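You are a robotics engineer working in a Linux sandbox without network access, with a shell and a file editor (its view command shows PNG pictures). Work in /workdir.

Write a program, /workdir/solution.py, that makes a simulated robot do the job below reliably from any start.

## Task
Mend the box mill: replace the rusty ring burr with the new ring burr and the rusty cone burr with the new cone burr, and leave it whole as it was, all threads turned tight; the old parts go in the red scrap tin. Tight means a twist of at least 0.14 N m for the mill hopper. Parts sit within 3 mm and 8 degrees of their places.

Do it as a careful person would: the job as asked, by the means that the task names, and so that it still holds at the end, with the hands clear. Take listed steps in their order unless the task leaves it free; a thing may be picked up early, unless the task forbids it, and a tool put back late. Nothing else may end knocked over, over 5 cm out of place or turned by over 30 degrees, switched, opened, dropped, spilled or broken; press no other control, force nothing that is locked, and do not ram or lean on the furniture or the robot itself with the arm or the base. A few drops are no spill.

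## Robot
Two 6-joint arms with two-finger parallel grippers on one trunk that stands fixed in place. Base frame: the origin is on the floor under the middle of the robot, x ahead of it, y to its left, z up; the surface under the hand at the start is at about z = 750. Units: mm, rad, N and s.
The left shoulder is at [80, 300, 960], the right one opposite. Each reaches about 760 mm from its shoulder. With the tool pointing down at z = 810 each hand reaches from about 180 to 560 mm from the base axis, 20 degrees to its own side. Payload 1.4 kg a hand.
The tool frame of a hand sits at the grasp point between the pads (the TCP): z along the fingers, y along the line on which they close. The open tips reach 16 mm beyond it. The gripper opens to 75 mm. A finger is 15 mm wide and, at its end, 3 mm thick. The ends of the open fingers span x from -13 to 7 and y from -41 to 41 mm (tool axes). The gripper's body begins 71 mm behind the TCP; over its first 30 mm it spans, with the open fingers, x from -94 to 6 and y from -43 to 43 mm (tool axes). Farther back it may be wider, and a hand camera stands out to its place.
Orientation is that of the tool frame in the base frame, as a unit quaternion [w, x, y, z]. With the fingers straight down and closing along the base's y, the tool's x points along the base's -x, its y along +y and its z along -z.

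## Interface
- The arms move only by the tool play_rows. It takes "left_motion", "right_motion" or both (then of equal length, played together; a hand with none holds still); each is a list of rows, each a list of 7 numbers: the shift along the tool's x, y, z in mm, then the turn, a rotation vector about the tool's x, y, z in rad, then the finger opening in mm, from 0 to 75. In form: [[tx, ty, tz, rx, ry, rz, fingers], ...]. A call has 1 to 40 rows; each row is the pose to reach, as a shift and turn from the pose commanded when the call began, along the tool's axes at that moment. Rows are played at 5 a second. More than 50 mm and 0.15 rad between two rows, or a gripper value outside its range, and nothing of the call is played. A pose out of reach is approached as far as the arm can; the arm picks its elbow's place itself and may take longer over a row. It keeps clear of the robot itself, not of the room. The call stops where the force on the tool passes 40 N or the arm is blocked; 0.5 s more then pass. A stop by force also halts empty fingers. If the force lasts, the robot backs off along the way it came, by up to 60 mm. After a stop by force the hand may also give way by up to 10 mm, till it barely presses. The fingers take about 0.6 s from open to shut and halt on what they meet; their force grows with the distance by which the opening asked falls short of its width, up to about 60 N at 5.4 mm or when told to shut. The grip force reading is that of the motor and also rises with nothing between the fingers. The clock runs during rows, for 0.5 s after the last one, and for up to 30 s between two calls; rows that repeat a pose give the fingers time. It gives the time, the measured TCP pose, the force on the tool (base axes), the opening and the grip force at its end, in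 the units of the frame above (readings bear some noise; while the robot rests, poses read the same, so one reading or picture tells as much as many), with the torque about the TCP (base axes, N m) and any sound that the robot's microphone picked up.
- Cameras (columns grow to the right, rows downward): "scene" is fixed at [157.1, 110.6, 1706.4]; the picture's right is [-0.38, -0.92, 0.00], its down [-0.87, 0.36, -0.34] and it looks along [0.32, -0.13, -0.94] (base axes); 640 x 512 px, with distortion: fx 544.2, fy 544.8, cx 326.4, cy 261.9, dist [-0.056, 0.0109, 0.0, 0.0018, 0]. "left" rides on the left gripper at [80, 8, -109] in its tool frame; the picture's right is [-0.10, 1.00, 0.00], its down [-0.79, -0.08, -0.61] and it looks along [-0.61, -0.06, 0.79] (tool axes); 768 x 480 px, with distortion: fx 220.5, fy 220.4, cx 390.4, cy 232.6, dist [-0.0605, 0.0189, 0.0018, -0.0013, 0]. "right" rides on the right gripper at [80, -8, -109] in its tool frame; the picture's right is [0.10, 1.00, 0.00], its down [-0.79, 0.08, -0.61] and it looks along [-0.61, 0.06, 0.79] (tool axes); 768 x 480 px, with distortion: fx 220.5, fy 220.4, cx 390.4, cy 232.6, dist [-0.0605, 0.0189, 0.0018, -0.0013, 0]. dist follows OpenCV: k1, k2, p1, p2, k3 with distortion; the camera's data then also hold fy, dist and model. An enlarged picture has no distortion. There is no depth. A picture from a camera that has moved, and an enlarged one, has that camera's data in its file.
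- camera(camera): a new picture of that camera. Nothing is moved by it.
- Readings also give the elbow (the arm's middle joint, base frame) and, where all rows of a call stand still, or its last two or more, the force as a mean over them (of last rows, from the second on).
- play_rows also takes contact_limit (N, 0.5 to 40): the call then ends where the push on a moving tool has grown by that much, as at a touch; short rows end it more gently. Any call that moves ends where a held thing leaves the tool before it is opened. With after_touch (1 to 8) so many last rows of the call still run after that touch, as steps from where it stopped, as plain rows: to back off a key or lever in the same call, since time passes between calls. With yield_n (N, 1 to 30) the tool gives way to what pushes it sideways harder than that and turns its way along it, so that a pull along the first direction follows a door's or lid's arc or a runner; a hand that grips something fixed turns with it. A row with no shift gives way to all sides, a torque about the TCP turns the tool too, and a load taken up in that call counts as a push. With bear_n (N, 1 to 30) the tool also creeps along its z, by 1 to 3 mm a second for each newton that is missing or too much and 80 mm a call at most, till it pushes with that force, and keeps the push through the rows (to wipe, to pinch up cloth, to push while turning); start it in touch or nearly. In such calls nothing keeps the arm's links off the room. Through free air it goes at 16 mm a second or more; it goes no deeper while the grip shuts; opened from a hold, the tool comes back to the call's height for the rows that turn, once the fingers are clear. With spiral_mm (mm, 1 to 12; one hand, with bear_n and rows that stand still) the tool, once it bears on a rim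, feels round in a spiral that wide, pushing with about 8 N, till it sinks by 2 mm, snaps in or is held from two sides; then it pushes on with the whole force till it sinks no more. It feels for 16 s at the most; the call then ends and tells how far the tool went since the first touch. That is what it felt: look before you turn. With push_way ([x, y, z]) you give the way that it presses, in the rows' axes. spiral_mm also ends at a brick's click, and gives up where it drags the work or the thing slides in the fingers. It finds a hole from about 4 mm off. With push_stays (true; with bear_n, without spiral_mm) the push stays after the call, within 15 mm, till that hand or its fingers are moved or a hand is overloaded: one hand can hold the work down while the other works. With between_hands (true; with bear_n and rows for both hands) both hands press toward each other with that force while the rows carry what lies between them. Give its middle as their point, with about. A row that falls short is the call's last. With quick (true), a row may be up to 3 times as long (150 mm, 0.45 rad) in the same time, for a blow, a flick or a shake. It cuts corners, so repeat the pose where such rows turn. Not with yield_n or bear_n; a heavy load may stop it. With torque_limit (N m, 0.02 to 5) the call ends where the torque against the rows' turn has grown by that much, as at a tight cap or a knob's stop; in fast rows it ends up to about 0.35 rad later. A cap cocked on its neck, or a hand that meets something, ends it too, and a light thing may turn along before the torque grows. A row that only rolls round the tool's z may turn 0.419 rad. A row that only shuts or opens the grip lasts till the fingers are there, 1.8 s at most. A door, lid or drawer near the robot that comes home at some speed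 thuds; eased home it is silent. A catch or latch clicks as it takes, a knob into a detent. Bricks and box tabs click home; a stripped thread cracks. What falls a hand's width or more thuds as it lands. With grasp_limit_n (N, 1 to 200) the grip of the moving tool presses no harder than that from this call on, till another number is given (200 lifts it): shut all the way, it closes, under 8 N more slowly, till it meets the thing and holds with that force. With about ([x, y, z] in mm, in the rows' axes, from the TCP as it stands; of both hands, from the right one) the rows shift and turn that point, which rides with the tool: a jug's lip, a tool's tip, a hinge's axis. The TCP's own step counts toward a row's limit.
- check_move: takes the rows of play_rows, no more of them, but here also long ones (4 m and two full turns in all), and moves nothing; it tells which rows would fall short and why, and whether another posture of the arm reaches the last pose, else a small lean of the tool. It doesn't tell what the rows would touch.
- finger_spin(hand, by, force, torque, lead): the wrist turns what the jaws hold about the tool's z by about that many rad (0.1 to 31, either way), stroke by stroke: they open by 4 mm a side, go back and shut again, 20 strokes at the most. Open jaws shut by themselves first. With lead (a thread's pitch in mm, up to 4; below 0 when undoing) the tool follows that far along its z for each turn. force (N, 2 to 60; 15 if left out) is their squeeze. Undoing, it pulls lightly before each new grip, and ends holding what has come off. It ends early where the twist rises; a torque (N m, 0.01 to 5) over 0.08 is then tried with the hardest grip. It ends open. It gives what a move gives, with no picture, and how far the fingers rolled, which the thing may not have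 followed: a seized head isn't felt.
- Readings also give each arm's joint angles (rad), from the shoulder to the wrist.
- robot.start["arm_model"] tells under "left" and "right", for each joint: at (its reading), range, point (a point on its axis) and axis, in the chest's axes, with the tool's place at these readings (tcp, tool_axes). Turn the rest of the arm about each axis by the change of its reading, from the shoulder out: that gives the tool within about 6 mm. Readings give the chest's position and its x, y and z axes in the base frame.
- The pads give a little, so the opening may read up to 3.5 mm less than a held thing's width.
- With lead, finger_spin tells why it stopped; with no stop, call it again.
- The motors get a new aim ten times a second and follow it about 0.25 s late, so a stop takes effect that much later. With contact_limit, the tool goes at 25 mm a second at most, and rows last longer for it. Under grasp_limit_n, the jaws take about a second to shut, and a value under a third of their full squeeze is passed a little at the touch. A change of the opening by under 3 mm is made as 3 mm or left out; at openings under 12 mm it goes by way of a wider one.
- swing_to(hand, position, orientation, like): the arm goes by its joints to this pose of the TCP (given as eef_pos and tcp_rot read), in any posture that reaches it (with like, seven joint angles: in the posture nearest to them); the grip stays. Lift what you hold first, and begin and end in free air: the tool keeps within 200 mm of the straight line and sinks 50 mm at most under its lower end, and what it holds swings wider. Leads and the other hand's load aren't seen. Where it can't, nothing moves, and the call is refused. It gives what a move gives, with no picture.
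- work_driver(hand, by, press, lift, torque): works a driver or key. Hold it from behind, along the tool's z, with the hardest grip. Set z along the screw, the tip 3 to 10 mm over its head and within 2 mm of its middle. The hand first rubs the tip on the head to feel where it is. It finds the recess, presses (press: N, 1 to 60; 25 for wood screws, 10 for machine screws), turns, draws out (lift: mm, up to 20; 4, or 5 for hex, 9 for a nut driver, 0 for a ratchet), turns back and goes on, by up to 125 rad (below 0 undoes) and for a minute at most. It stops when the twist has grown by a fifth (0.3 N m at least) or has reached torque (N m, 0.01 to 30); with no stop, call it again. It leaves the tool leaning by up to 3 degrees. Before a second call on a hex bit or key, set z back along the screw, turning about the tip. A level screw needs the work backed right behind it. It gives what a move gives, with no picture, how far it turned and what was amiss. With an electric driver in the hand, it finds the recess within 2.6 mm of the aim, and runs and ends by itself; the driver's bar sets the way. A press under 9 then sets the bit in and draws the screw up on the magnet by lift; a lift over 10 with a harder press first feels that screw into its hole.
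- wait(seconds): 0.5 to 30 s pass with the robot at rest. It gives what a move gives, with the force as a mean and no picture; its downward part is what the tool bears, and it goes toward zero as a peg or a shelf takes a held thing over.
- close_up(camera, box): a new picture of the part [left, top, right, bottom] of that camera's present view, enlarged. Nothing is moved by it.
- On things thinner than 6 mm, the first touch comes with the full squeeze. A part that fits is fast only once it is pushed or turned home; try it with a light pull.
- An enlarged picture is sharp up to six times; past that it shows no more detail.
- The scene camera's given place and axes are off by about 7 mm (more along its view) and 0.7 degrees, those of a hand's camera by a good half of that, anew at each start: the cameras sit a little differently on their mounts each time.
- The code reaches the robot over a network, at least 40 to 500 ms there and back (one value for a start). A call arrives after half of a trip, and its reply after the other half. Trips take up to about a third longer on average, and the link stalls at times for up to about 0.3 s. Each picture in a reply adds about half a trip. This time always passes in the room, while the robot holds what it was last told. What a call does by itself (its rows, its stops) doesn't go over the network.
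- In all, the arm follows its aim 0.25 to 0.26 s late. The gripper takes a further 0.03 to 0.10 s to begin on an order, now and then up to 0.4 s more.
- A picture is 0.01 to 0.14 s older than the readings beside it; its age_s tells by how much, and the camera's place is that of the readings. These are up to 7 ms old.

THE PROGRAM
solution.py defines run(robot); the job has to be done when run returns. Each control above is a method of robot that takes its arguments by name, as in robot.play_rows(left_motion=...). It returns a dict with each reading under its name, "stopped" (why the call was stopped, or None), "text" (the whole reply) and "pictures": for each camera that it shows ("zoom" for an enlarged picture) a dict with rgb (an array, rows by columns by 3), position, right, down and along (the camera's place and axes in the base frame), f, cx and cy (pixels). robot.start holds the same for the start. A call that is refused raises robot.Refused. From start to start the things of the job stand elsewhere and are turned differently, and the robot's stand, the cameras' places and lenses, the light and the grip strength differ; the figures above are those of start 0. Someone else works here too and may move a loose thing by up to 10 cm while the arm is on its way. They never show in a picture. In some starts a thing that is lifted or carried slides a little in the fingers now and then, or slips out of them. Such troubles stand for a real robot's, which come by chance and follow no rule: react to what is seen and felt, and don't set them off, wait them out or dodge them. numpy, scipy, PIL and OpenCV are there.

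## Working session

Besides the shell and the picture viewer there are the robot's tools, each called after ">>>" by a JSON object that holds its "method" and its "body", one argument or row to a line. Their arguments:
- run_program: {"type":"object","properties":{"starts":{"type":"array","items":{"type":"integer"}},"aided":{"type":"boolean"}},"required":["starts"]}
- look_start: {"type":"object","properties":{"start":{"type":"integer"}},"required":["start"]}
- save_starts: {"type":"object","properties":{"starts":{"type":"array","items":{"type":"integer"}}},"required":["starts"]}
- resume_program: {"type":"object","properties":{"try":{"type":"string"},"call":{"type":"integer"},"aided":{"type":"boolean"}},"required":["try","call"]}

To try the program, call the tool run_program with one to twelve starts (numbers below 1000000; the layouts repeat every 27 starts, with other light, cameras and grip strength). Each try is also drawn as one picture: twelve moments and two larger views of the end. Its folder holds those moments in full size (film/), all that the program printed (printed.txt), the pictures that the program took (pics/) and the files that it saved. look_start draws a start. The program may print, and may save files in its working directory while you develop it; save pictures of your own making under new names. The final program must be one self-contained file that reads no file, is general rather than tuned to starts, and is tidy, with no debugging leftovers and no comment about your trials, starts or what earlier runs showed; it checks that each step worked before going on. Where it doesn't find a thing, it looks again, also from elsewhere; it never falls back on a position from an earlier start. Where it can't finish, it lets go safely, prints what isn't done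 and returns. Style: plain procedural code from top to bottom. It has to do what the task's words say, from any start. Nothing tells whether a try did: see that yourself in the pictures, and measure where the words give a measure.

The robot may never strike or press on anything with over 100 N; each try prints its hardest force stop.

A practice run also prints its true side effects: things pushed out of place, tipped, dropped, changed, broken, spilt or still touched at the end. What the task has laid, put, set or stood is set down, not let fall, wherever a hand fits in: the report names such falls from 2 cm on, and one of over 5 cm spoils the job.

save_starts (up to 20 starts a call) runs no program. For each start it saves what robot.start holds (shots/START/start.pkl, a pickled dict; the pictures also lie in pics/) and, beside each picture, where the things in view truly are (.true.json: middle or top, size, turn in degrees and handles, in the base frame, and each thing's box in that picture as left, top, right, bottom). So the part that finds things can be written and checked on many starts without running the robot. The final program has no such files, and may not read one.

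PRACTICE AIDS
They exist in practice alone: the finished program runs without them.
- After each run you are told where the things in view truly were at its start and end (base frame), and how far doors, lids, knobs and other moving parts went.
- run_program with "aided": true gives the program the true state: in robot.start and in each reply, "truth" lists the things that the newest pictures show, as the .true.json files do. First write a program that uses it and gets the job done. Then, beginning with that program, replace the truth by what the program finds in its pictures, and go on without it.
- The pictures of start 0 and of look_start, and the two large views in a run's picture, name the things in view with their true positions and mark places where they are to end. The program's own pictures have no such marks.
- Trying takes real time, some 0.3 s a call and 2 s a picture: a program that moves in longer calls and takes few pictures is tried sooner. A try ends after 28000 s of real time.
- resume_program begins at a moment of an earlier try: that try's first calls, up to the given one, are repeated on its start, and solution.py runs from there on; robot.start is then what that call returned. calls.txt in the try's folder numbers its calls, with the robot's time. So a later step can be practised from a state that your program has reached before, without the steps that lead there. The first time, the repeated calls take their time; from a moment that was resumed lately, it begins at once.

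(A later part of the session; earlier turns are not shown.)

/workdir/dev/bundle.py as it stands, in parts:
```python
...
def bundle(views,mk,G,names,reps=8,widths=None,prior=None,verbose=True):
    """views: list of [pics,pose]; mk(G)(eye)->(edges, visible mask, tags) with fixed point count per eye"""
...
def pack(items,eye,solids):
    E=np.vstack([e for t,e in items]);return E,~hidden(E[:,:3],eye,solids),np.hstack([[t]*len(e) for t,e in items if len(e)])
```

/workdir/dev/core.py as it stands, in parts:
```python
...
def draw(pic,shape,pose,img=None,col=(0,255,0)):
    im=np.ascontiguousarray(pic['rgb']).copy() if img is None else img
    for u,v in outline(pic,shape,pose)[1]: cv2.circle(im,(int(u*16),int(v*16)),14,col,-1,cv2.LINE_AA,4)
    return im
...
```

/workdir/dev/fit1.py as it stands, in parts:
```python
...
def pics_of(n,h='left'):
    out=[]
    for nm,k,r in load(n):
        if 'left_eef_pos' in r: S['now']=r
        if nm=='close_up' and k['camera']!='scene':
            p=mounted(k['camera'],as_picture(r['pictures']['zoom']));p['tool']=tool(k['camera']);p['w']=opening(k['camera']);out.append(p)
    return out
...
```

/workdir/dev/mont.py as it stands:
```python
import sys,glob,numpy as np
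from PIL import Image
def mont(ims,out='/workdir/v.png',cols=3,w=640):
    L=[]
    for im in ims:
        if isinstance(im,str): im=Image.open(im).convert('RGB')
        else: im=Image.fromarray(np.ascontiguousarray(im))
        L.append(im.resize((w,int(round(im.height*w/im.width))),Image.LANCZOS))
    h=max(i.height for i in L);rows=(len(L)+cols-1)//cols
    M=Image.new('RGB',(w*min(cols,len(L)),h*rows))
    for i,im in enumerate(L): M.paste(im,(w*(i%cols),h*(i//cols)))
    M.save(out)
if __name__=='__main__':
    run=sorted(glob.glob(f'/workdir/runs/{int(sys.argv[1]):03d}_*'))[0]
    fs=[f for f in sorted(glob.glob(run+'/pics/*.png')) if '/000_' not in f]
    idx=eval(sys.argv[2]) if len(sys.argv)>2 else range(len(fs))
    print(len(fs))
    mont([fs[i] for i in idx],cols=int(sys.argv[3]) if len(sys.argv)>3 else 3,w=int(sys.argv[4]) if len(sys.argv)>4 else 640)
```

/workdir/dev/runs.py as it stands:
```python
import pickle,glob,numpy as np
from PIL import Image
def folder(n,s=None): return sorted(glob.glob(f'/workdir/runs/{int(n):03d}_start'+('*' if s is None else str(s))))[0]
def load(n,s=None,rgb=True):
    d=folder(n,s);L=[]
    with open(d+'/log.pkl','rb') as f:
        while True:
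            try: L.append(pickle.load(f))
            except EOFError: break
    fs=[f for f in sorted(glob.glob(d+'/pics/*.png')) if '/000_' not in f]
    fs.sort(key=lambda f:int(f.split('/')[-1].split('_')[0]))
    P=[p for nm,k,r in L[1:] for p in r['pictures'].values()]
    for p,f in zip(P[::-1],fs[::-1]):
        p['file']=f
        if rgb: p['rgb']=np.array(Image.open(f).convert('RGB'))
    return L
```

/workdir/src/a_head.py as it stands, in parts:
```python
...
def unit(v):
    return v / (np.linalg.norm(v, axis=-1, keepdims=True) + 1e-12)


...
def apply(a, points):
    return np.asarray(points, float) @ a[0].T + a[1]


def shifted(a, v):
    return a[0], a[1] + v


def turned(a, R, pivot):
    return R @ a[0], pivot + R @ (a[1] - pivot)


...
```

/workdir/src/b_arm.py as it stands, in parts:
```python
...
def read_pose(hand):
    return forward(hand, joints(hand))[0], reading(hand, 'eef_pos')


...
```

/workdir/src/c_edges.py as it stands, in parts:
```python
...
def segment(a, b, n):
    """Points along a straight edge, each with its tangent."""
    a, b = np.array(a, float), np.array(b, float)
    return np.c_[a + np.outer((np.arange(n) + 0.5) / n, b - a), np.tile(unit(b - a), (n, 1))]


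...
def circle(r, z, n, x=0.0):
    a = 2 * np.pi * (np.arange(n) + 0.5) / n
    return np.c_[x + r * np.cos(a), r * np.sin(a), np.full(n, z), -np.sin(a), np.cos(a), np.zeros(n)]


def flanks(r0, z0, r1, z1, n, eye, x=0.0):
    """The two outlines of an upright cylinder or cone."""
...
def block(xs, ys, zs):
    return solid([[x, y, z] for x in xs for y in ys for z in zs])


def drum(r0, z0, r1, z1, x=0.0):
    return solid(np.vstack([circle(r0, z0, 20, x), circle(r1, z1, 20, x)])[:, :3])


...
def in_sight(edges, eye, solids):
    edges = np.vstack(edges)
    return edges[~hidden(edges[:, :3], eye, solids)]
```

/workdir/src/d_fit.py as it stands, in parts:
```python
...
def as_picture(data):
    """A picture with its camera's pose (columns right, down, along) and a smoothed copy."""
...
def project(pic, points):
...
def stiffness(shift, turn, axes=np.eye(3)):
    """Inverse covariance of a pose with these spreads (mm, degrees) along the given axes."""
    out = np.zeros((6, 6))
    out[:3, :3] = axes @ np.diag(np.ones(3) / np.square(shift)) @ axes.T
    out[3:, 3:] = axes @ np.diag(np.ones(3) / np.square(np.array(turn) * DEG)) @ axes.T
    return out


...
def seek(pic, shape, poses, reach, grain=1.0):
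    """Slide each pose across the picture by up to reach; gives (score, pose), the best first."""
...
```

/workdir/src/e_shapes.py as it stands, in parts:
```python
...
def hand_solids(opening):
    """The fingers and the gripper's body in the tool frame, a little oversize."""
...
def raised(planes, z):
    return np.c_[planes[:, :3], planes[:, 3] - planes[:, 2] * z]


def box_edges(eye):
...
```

View /workdir/v.png

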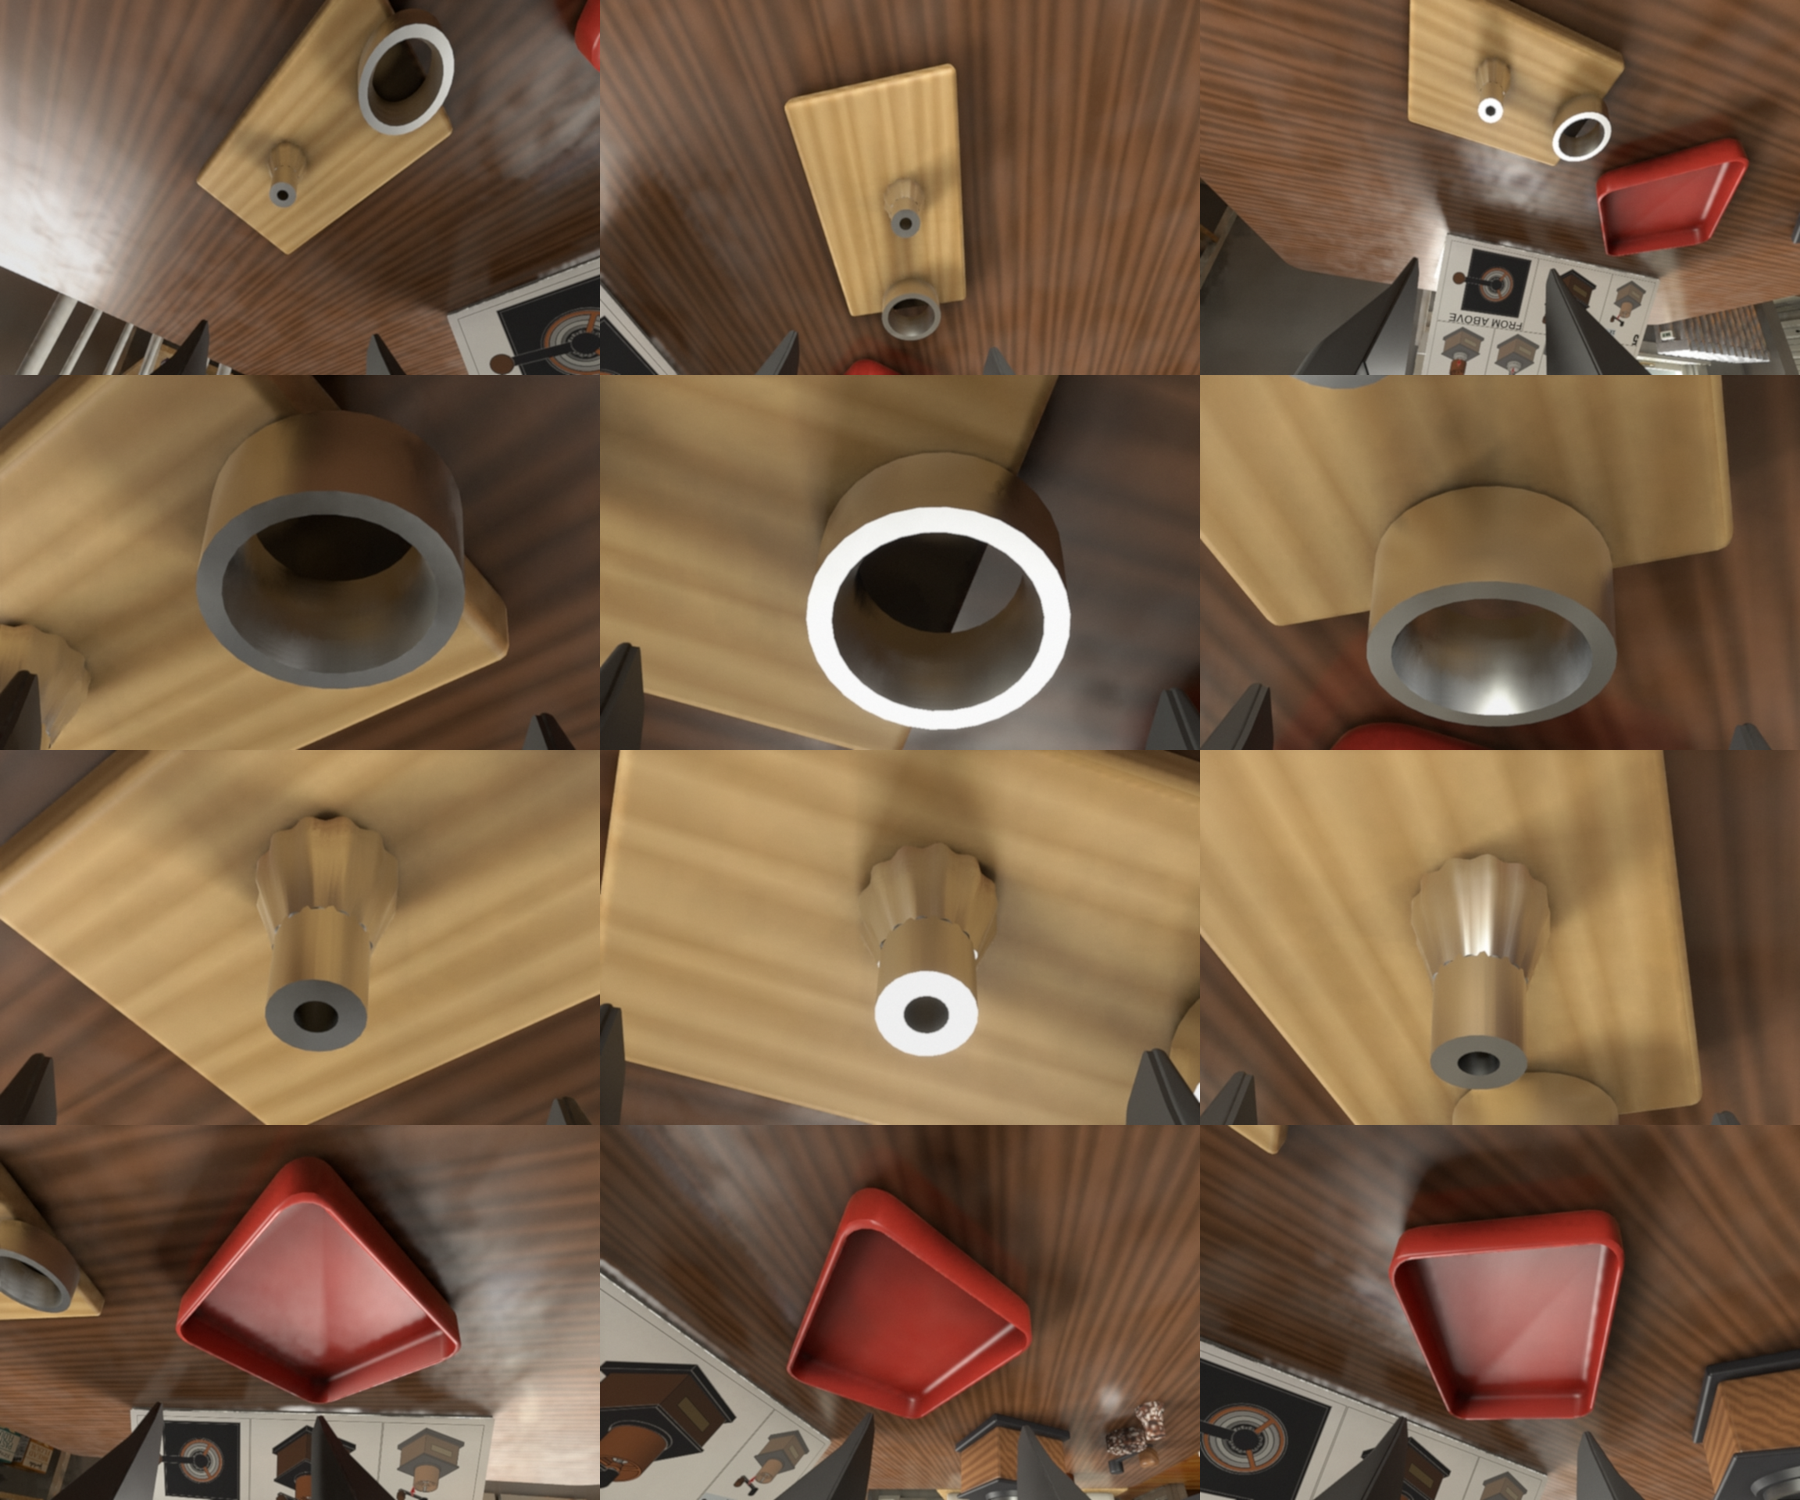

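```bash
cd /workdir/dev; cat > fit2.py <<'EOF'
from fit1 import *
P=pics_of(10);M=S['M'];print(len(P))
def mk(G,eye):
    it=[('box',np.vstack(box_edges(eye))),('no',circle(25.3,93.3,60)),('ro',circle(G['ro'],G['rz'],60)),('ri',circle(G['ri'],G['rz'],60)),('co',circle(G['co'],G['cz'],30)),
       ('sp',flanks(3,125,3,148,20,eye)),('tip',circle(1.8,151.4,16))]
    return pack(it,eye,BOX_SOLIDS+[drum(2.8,86,2.8,150),drum(7,100,7,118.5),drum(20.5,86,20.5,104.5)])
G=dict(ro=21,ri=16.7,rz=105,co=7.5,cz=119)
views=[]
for i in range(3,11,2):
    sh=lambda eye:in_sight(box_edges(eye),eye,BOX_SOLIDS)
    c=seek(P[i],sh,[shifted(M,Z*d) for d in(-4,0,4)],10,1)
    pose,_,sc=fit([P[i]],sh,c[0][1],stiffness(10,2));print(sc,gap(M,pose)*[1,1,1,57,57,57]);views.append([P[i:i+2],pose])
bundle(views,mk,G,list(G),reps=12,widths=[1,1,1,.6,.6,.6,.6,.4,.4,.3,.3,.3])
def sh(eye):
    E,ok,t=mk(G,eye);return E[ok]
ims=[draw(v[0][1],sh,v[1]) for v in views[:2]]
# new parts
S.update(pickle.load(open('e5.state','rb')))
Q=pics_of(12)[1:]
def mkr(G,eye):
    return pack([('ro',circle(G['ro'],20,60)),('ri',circle(G['ri'],20,60)),('bo',circle(G['ro'],G['b'],40)),('bi',circle(G['bi'],G['b'],40))],eye,[])
def mkr2(G,eye):
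    E,ok,tag=mkr(G,eye)
    m=tag=='bo';ok[m]=((eye-E[m,:3])[:,:2]*E[m,:2]).sum(1)>0
    m=tag=='bi';t=(20-E[m,2])/(eye[2]-E[m,2]);q=E[m,:3]+(eye-E[m,:3])*t[:,None];ok[m]&=np.hypot(q[:,0],q[:,1])<G['ri']-.5
    return E,ok,tag
G=dict(ro=21,ri=16.7,b=0,bi=16.7);views=[]
sh=lambda eye:mkr(G,eye)[0][:120]
for i in (1,5,9,13,16,17,18):
    c=seek(Q[i],sh,[(np.eye(3),np.array([485,-137,766.+d])) for d in range(-20,21,4)],30,1)
    pose,_,sc=fit([Q[i]],sh,c[0][1],stiffness(10,4));print(i,sc,pose[1],pose[0][:,2]);
    if sc>.8: views.append([[Q[i]],pose])
bundle(views,mkr2,G,['ri','b','bi'],reps=8,widths=[1,1,.6,.6,.4,.4,.3,.3])
def sh(eye):
    E,ok,t=mkr2(G,eye);return E[ok]
ims+=[draw(v[0][0],sh,v[1]) for v in views[-3:-1]]
def mkc(G,eye):
    E,ok,tag=pack([('co',circle(G['co'],34,30)),('ci',circle(G['ci'],34,20)),('nk',flanks(G['co'],22,G['co'],32,8,eye)),('base',circle(G['br'],0,30)),('sh',circle(G['co'],G['sz'],20)),('fl',flanks(G['br'],1,G['fr'],17,10,eye))],eye,[])
    m=(tag=='base')|(tag=='sh');ok[m]=((eye-E[m,:3])[:,:2]*E[m,:2]).sum(1)>0
    return E,ok,tag
G=dict(co=7.5,ci=3.2,br=11.5,sz=20,fr=8.7);views=[]
def sh(eye):
    E,ok,t=mkc(G,eye);return E[ok]
for i in (2,6,10,14,19,20,21):
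    c=seek(Q[i],sh,[(np.eye(3),np.array([478,-212,766.+d])) for d in range(-20,21,4)],30,.7)
    pose,_,sc=fit([Q[i]],sh,c[0][1],stiffness(10,4));print(i,sc,pose[1],pose[0][:,2]);
    if sc>.4: views.append([[Q[i]],pose])
bundle(views,mkc,G,['ci','br','sz','fr'],reps=8,widths=[1,1,.6,.6,.4,.4,.3,.3])
ims+=[draw(v[0][0],sh,v[1]) for v in views[-3:-1]]
mont(ims,cols=2,w=768)
import json
for t in json.load(open(glob.glob('/workdir/shots/0/pics/*scene.true.json')[0])) if 0 else []: print(t)
EOF
python3 fit2.py; cat /workdir/shots/0/pics/*scene*.true.json | head -c 2500
```

```text
11
0.9045853557330026 [ 1.64 -1.28  0.29 -0.43 -0.19  0.06]
0.9105613971331745 [ 0.29 -0.16  0.01 -0.12 -0.06  0.15]
0.8863056762159178 [ 0.8   1.06  0.78 -0.4   0.32  0.17]
0.9287501286032326 [ 0.03  0.27  0.38 -0.14  0.23  0.34]
{'ro': 20.73, 'ri': 16.5, 'rz': 105.17, 'co': 7.88, 'cz': 118.92} 
  res {'sp': 0.08, 'box': 0.07, 'co': 0.1, 'ro': 0.07, 'no': 0.08, 'ri': 0.11, 'tip': 0.09}
1 0.9404068760134886 [ 486.6  -128.2   770.12] [-0.03 -0.04  1.  ]
5 0.791677792381296 [ 489.86 -126.01  770.64] [-0.04 -0.05  1.  ]
9 0.9414909416249273 [ 490.22 -129.68  774.57] [-0.04 -0.03  1.  ]
13 0.9424927760479744 [ 489.3  -128.29  769.97] [-0.04 -0.04  1.  ]
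16 0.74227100958959 [ 485.81 -130.56  767.34] [-0.03 -0.04  1.  ]
17 0.94010195246587 [ 487.14 -129.3   767.9 ] [-0.03 -0.05  1.  ]
18 0.811126605598902 [ 488.21 -129.93  771.2 ] [-0.04 -0.05  1.  ]
{'ri': 16.77, 'b': 1.22, 'bi': 13.74} 
  res {'bi': 0.18, 'bo': 0.07, 'ri': 0.03, 'ro': 0.03}
2 0.5555141092188354 [ 479.   -200.25  774.47] [-0.05 -0.01  1.  ]
6 0.5727058967653851 [ 484.19 -206.41  777.68] [-0.06 -0.04  1.  ]
10 0.5648772722280188 [ 480.   -206.14  781.2 ] [-0.07 -0.03  1.  ]
14 0.5494784600703332 [ 478.64 -206.13  778.81] [-0.04  0.    1.  ]
19 0.5465142233541782 [ 476.3  -205.82  772.34] [-0.04 -0.01  1.  ]
20 0.555852537543931 [ 475.2  -208.05  773.9 ] [-0.05 -0.05  1.  ]
21 0.49957573940261846 [ 480.9  -214.4   774.85] [-0.06 -0.03  1.  ]
{'ci': 3.19, 'br': 11.54, 'sz': 18.21, 'fr': 8.27} 
  res {'co': 0.05, 'fl': 0.16, 'sh': 0.1, 'ci': 0.03, 'base': 0.23, 'nk': 0.15}
{"time_s": 0.0, "things": [{"name": "box mill", "centre": [465.0, 223.0, 826.0], "size": [110.0, 110.0, 152.0], "yaw": -122.0, "tilt": 0, "foot_top_z": [750.0, 902.0], "box": [148, 277, 232, 356]}, {"name": "new ring burr", "centre": [485.0, -137.0, 776.0], "size": [42.0, 42.0, 20.0], "yaw": 26.0, "tilt": 0, "foot_top_z": [766.0, 786.0], "box": [362, 224, 385, 248]}, {"name": "new cone burr", "centre": [478.0, -212.0, 783.0], "size": [22.0, 22.0, 34.0], "yaw": -171.0, "tilt": 0, "foot_top_z": [766.0, 800.0], "box": [404, 216, 417, 233]}, {"name": "mill hopper", "centre": [465.0, 223.0, 860.0], "size": [58.0, 58.0, 50.0], "yaw": -122.0, "tilt": 0, "foot_top_z": [835.0, 885.0], "box": [159, 282, 203, 326]}, {"name": "mill crank", "centre": [447.0, 194.0, 906.0], "size": [89.0, 22.0, 30.0], "yaw": -122.0, "tilt": 0, "foot_top_z": [891.0, 921.0], "box": [167, 290, 224, 310]}, {"name": "rusty ring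 burr", "centre": [465.0, 223.0, 845.0], "size": [42.0, 42.0, 20.0], "yaw": -122.0, "tilt": 0, "foot_top_z": [835.0, 855.0], "box": [169, 293, 193, 317]}, {"name": "rusty cone burr", "centre": [465.0, 223.0, 852.0], "size": [22.0, 22.0, 34.0], "yaw": -122.0, "tilt": 0, "foot_top_z": [835.0, 869.0], "box": [176, 303, 192, 315]}, {"name": "red scrap tin", "top": [550.0, 15.0, 754.0], "size": [138.0, 108.0], "yaw": 44.0}, {"name": "spares board", "centre": [488.0, -200.0, 758.0], "size": [140.0, 90.0, 16.0], "yaw": -90.0, "tilt": 0, "foot_top_z": [750.0, 766.0], "box": [360, 194, 445, 261]}, {"name": "red scrap tin", "centre": [550.0, 15.0, 764.0], "size": [150.0, 120.0, 28.0], "yaw": 44.0, "tilt": 0, "foot_top_z": [750.0, 778.0], "box": [237, 196, 332, 280]}, {"name": "shallow washing basket", "centre": [410.0, 690.0, 772.0], "size": [385.0, 280.0, 45.0], "yaw": 0.0, "tilt": 0, "foot_top_z": [750.0, 795.0], "box": [-6, 319, 25, 526]}, {"name": "blue gym shorts", "centre": [420.0, 698.0, 785.0], "corners": [[568.0, 817.0, 764.0], [250.0, 757.0, 768.0], [240.0, 678.0, 781.0], [467.0, 572.0, 761.0]], "top_z": 856.0, "own_corners": [[451.0, 741.0, 755.0], [353.0, 721.0, 755.0], [354.0, 759.0, 774.0], [430.0, 808.0, 756.0]], "lies_open": 0.21, "neck": [334.0, 696.0, 807.0], "box": [-5, 391, 14, 443]}]}
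```

View /workdir/v.png

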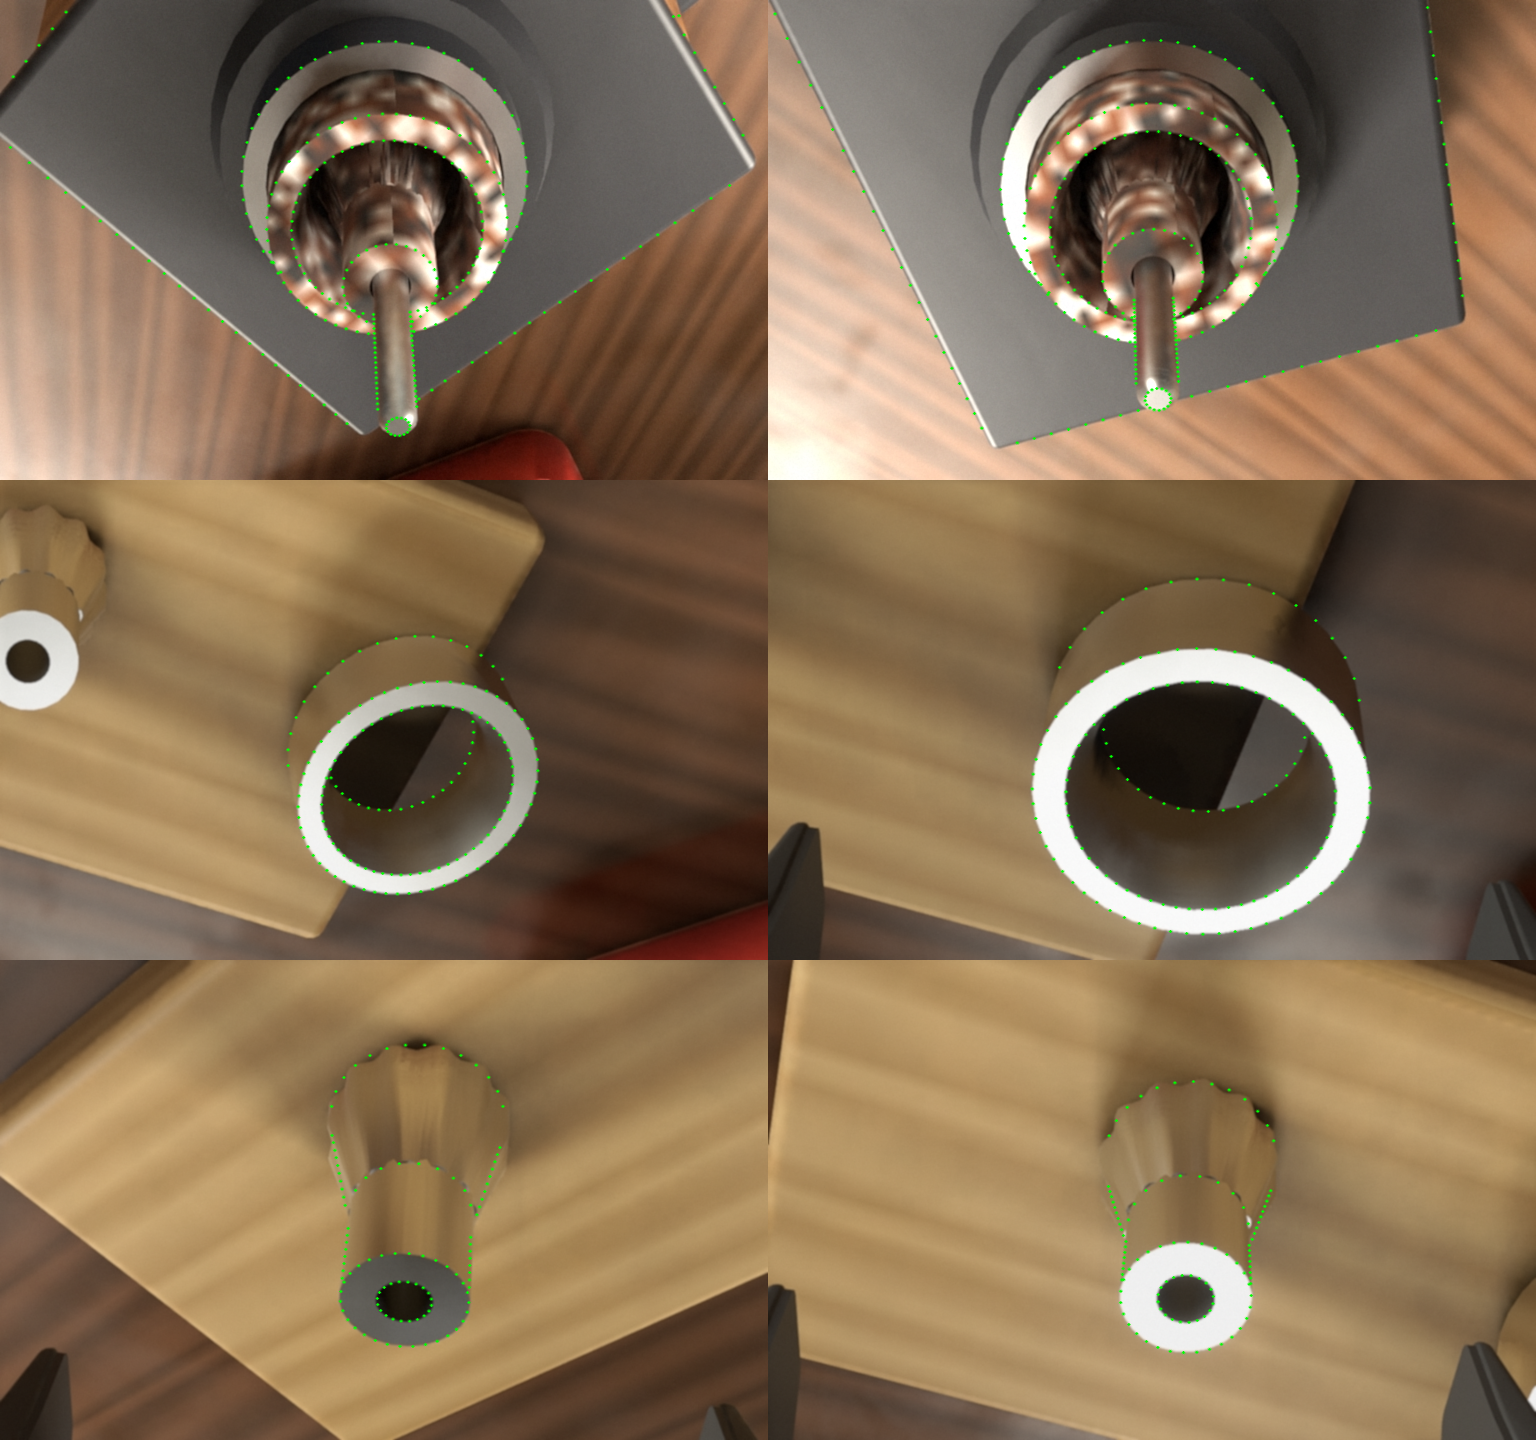

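```bash
cd /workdir; ls runs/006_start8/pics runs/006_start13/pics runs/007_start0/pics | head -80; python3 - <<'EOF'
import sys,glob;sys.path.insert(0,'dev')
from mont import mont
a=sorted(glob.glob('runs/006_start8/pics/*zoom*.png'));b=sorted(glob.glob('runs/006_start13/pics/*zoom*.png'));c=sorted(glob.glob('runs/007_start0/pics/*zoom*.png'))
print(len(a),len(b),len(c))
mont(a[-6:]+b[-5:]+c[-5:],cols=4,w=450)
EOF
```

```text
runs/006_start13/pics:
000_left.json
000_left.png
000_right.json
000_right.png
000_scene.json
000_scene.png
004_zoom.json
004_zoom.png
007_zoom.json
007_zoom.png
009_zoom.json
009_zoom.png
012_zoom.json
012_zoom.png
014_zoom.json
014_zoom.png
017_zoom.json
017_zoom.png
019_zoom.json
019_zoom.png
022_zoom.json
022_zoom.png
024_zoom.json
024_zoom.png
026_zoom.json
026_zoom.png
029_zoom.json
029_zoom.png
031_zoom.json
031_zoom.png
033_zoom.json
033_zoom.png
036_zoom.json
036_zoom.png
038_zoom.json
038_zoom.png
041_zoom.json
041_zoom.png
043_zoom.json
043_zoom.png
047_zoom.json
047_zoom.png
049_zoom.json
049_zoom.png
052_zoom.json
052_zoom.png
055_zoom.json
055_zoom.png
057_zoom.json
057_zoom.png
059_zoom.json
059_zoom.png
062_zoom.json
062_zoom.png
064_zoom.json
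064_zoom.png
067_zoom.json
067_zoom.png
069_zoom.json
069_zoom.png
071_zoom.json
071_zoom.png
074_zoom.json
074_zoom.png
076_zoom.json
076_zoom.png
078_zoom.json
078_zoom.png
081_zoom.json
081_zoom.png
083_zoom.json
083_zoom.png
085_zoom.json
085_zoom.png

runs/006_start8/pics:
000_left.json
000_left.png
000_right.json
34 34 13
```

View /workdir/v.png

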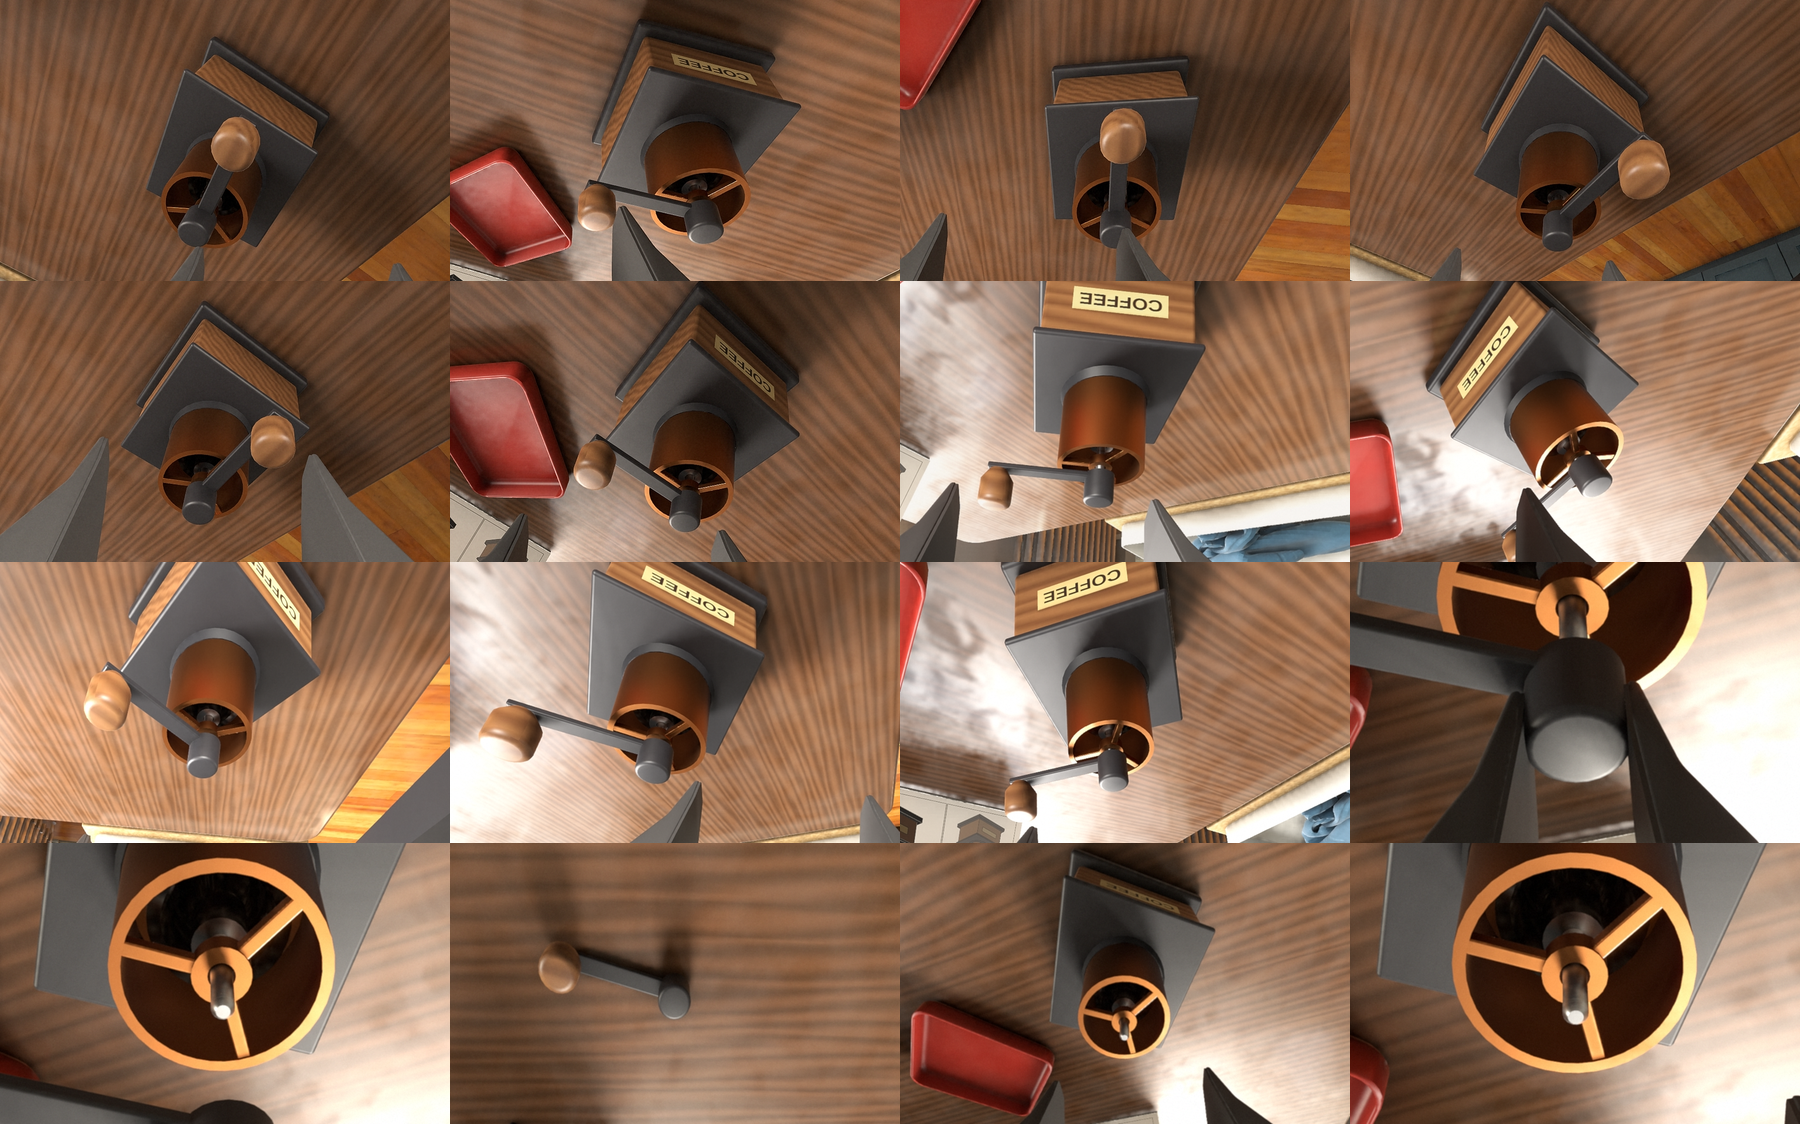

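```bash
cd /workdir/dev; cat > fit3.py <<'EOF'
from fit1 import *
import json
views=[]
for s in(8,13):
    L=load(6,s);T={t['name']:t for t in L[0][2]['truth'] if 'centre' in t}
    m=T['box mill'];M=(rot(Z*m['yaw']*DEG),np.array([*m['centre'][:2],750.]))
    k=0
    for nm,a,r in L:
        if 'left_eef_pos' in r: S['now']=r
        if nm=='close_up' and a['camera']!='scene':
            k+=1
            if k%2 or k<4: continue
            h=a['camera'];p=as_picture(r['pictures']['zoom']);p['blockers']=[(read_pose(h),hand_solids(70))]
            c=seek(p,whole_mill,[turned(shifted(M,Z*dz),rot(Z*a*DEG),M[1]) for a in(-4,0,4) for dz in(-10,0,10)],30,1.5)
            P,info,sc=max([fit([p],whole_mill,g,stiffness(30,5),(3,3,2,2,1.4,1,.6,.4,.3,.3)) for _,g in c[:2]],key=lambda r:r[2])
            if sc>.75: views.append([[p],P])
print(len(views))
def cap(r,z,f,n,eye,x=0.,up=1):
    """outline of a fillet of radius f round the top (up=1) or bottom of a cylinder"""
    e=circle(r-f,z-up*f,n,x);out=unit(e[:,:3]*[1,1,0]-x*X);v=unit(eye-e[:,:3]);nn=unit(np.cross(e[:,3:],v));nn*=np.sign((nn*out).sum(1))[:,None]
    e[:,:3]+=f*nn;return e,nn[:,2]*up>0
def mk(G,eye):
    a=G['z0'];top,okt=cap(G['hr'],G['hz'],G['hf'],30,eye);kt,okk=cap(G['kr'],G['kz'],G['kf'],30,eye,G['kx']);kb,okb=cap(G['kr'],G['k0'],G['kf'],30,eye,G['kx'],-1);hb,okh=cap(G['hr'],G['h0'],G['hf'],30,eye,0,-1)
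    arm=[]
    for s in(1,-1):
        near=eye[1]*s>G['aw'];arm.append(segment([14,s*G['aw'],G['z0'] if near else G['z1']],[56,s*G['aw'],G['z0'] if near else G['z1']],20))
    it=[('box',np.vstack(box_edges(eye))),('ho',circle(G['ho'],135,60)),('hi',circle(G['hi'],135,60)),('top',top),('kt',kt),('kb',kb),('hb',hb),('hfl',flanks(G['hr'],146,G['hr'],157,8,eye)),('kfl',flanks(G['kr'],152,G['kr'],164,8,eye,G['kx'])),('arm',np.vstack(arm)),('so',circle(G['so'],G['sz'],24))]
    E,ok,tag=pack(it,eye,BOX_SOLIDS+[raised(HOPPER_SOLID,85),drum(8.5,142,8.5,158),block((0,74),(-5,5),(141.8,144)),drum(9.5,148,9.5,167,68)])
    for t,o in(('top',okt),('kt',okk),('kb',okb),('hb',okh)): ok[tag==t]&=o
    return E,ok,tag
G=dict(ho=29,hi=25.75,hr=10,hz=161,hf=3,h0=141,kr=11,kz=171,k0=146,kf=5,kx=68,aw=6,z0=141,z1=145,so=8,sz=135)
bundle(views,mk,G,list(G),reps=12,widths=[1.5,1,1,1,.6,.6,.6,.4,.4,.3,.3,.3])
def sh(eye):
    E,ok,t=mk(G,eye);return E[ok]
def crop(v):
    im=draw(v[0][0],sh,v[1]);u,w=project(v[0][0],apply(v[1],[30,0,150]))[0].astype(int);u=np.clip(u,150,618);w=np.clip(w,120,360);return im[w-120:w+120,u-150:u+150]
mont([crop(v) for v in views[::5]],cols=3,w=600)
EOF
python3 fit3.py
```

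```text
32
{'ho': 29.01, 'hi': 25.77, 'hr': 9.87, 'hz': 160.61, 'hf': 2.41, 'h0': 139.37, 'kr': 10.83, 'kz': 170.91, 'k0': 148.7, 'kf': 5.08, 'kx': 67.03, 'aw': 4.85, 'z0': 141.38, 'z1': 144.38, 'so': 7.89, 'sz': 135.13} 
  res {'kb': 0.14, 'hfl': 0.11, 'hb': 0.11, 'kfl': 0.06, 'box': 0.04, 'top': 0.05, 'arm': 0.06, 'so': 0.19, 'ho': 0.06, 'kt': 0.08, 'hi': 0.04}
```

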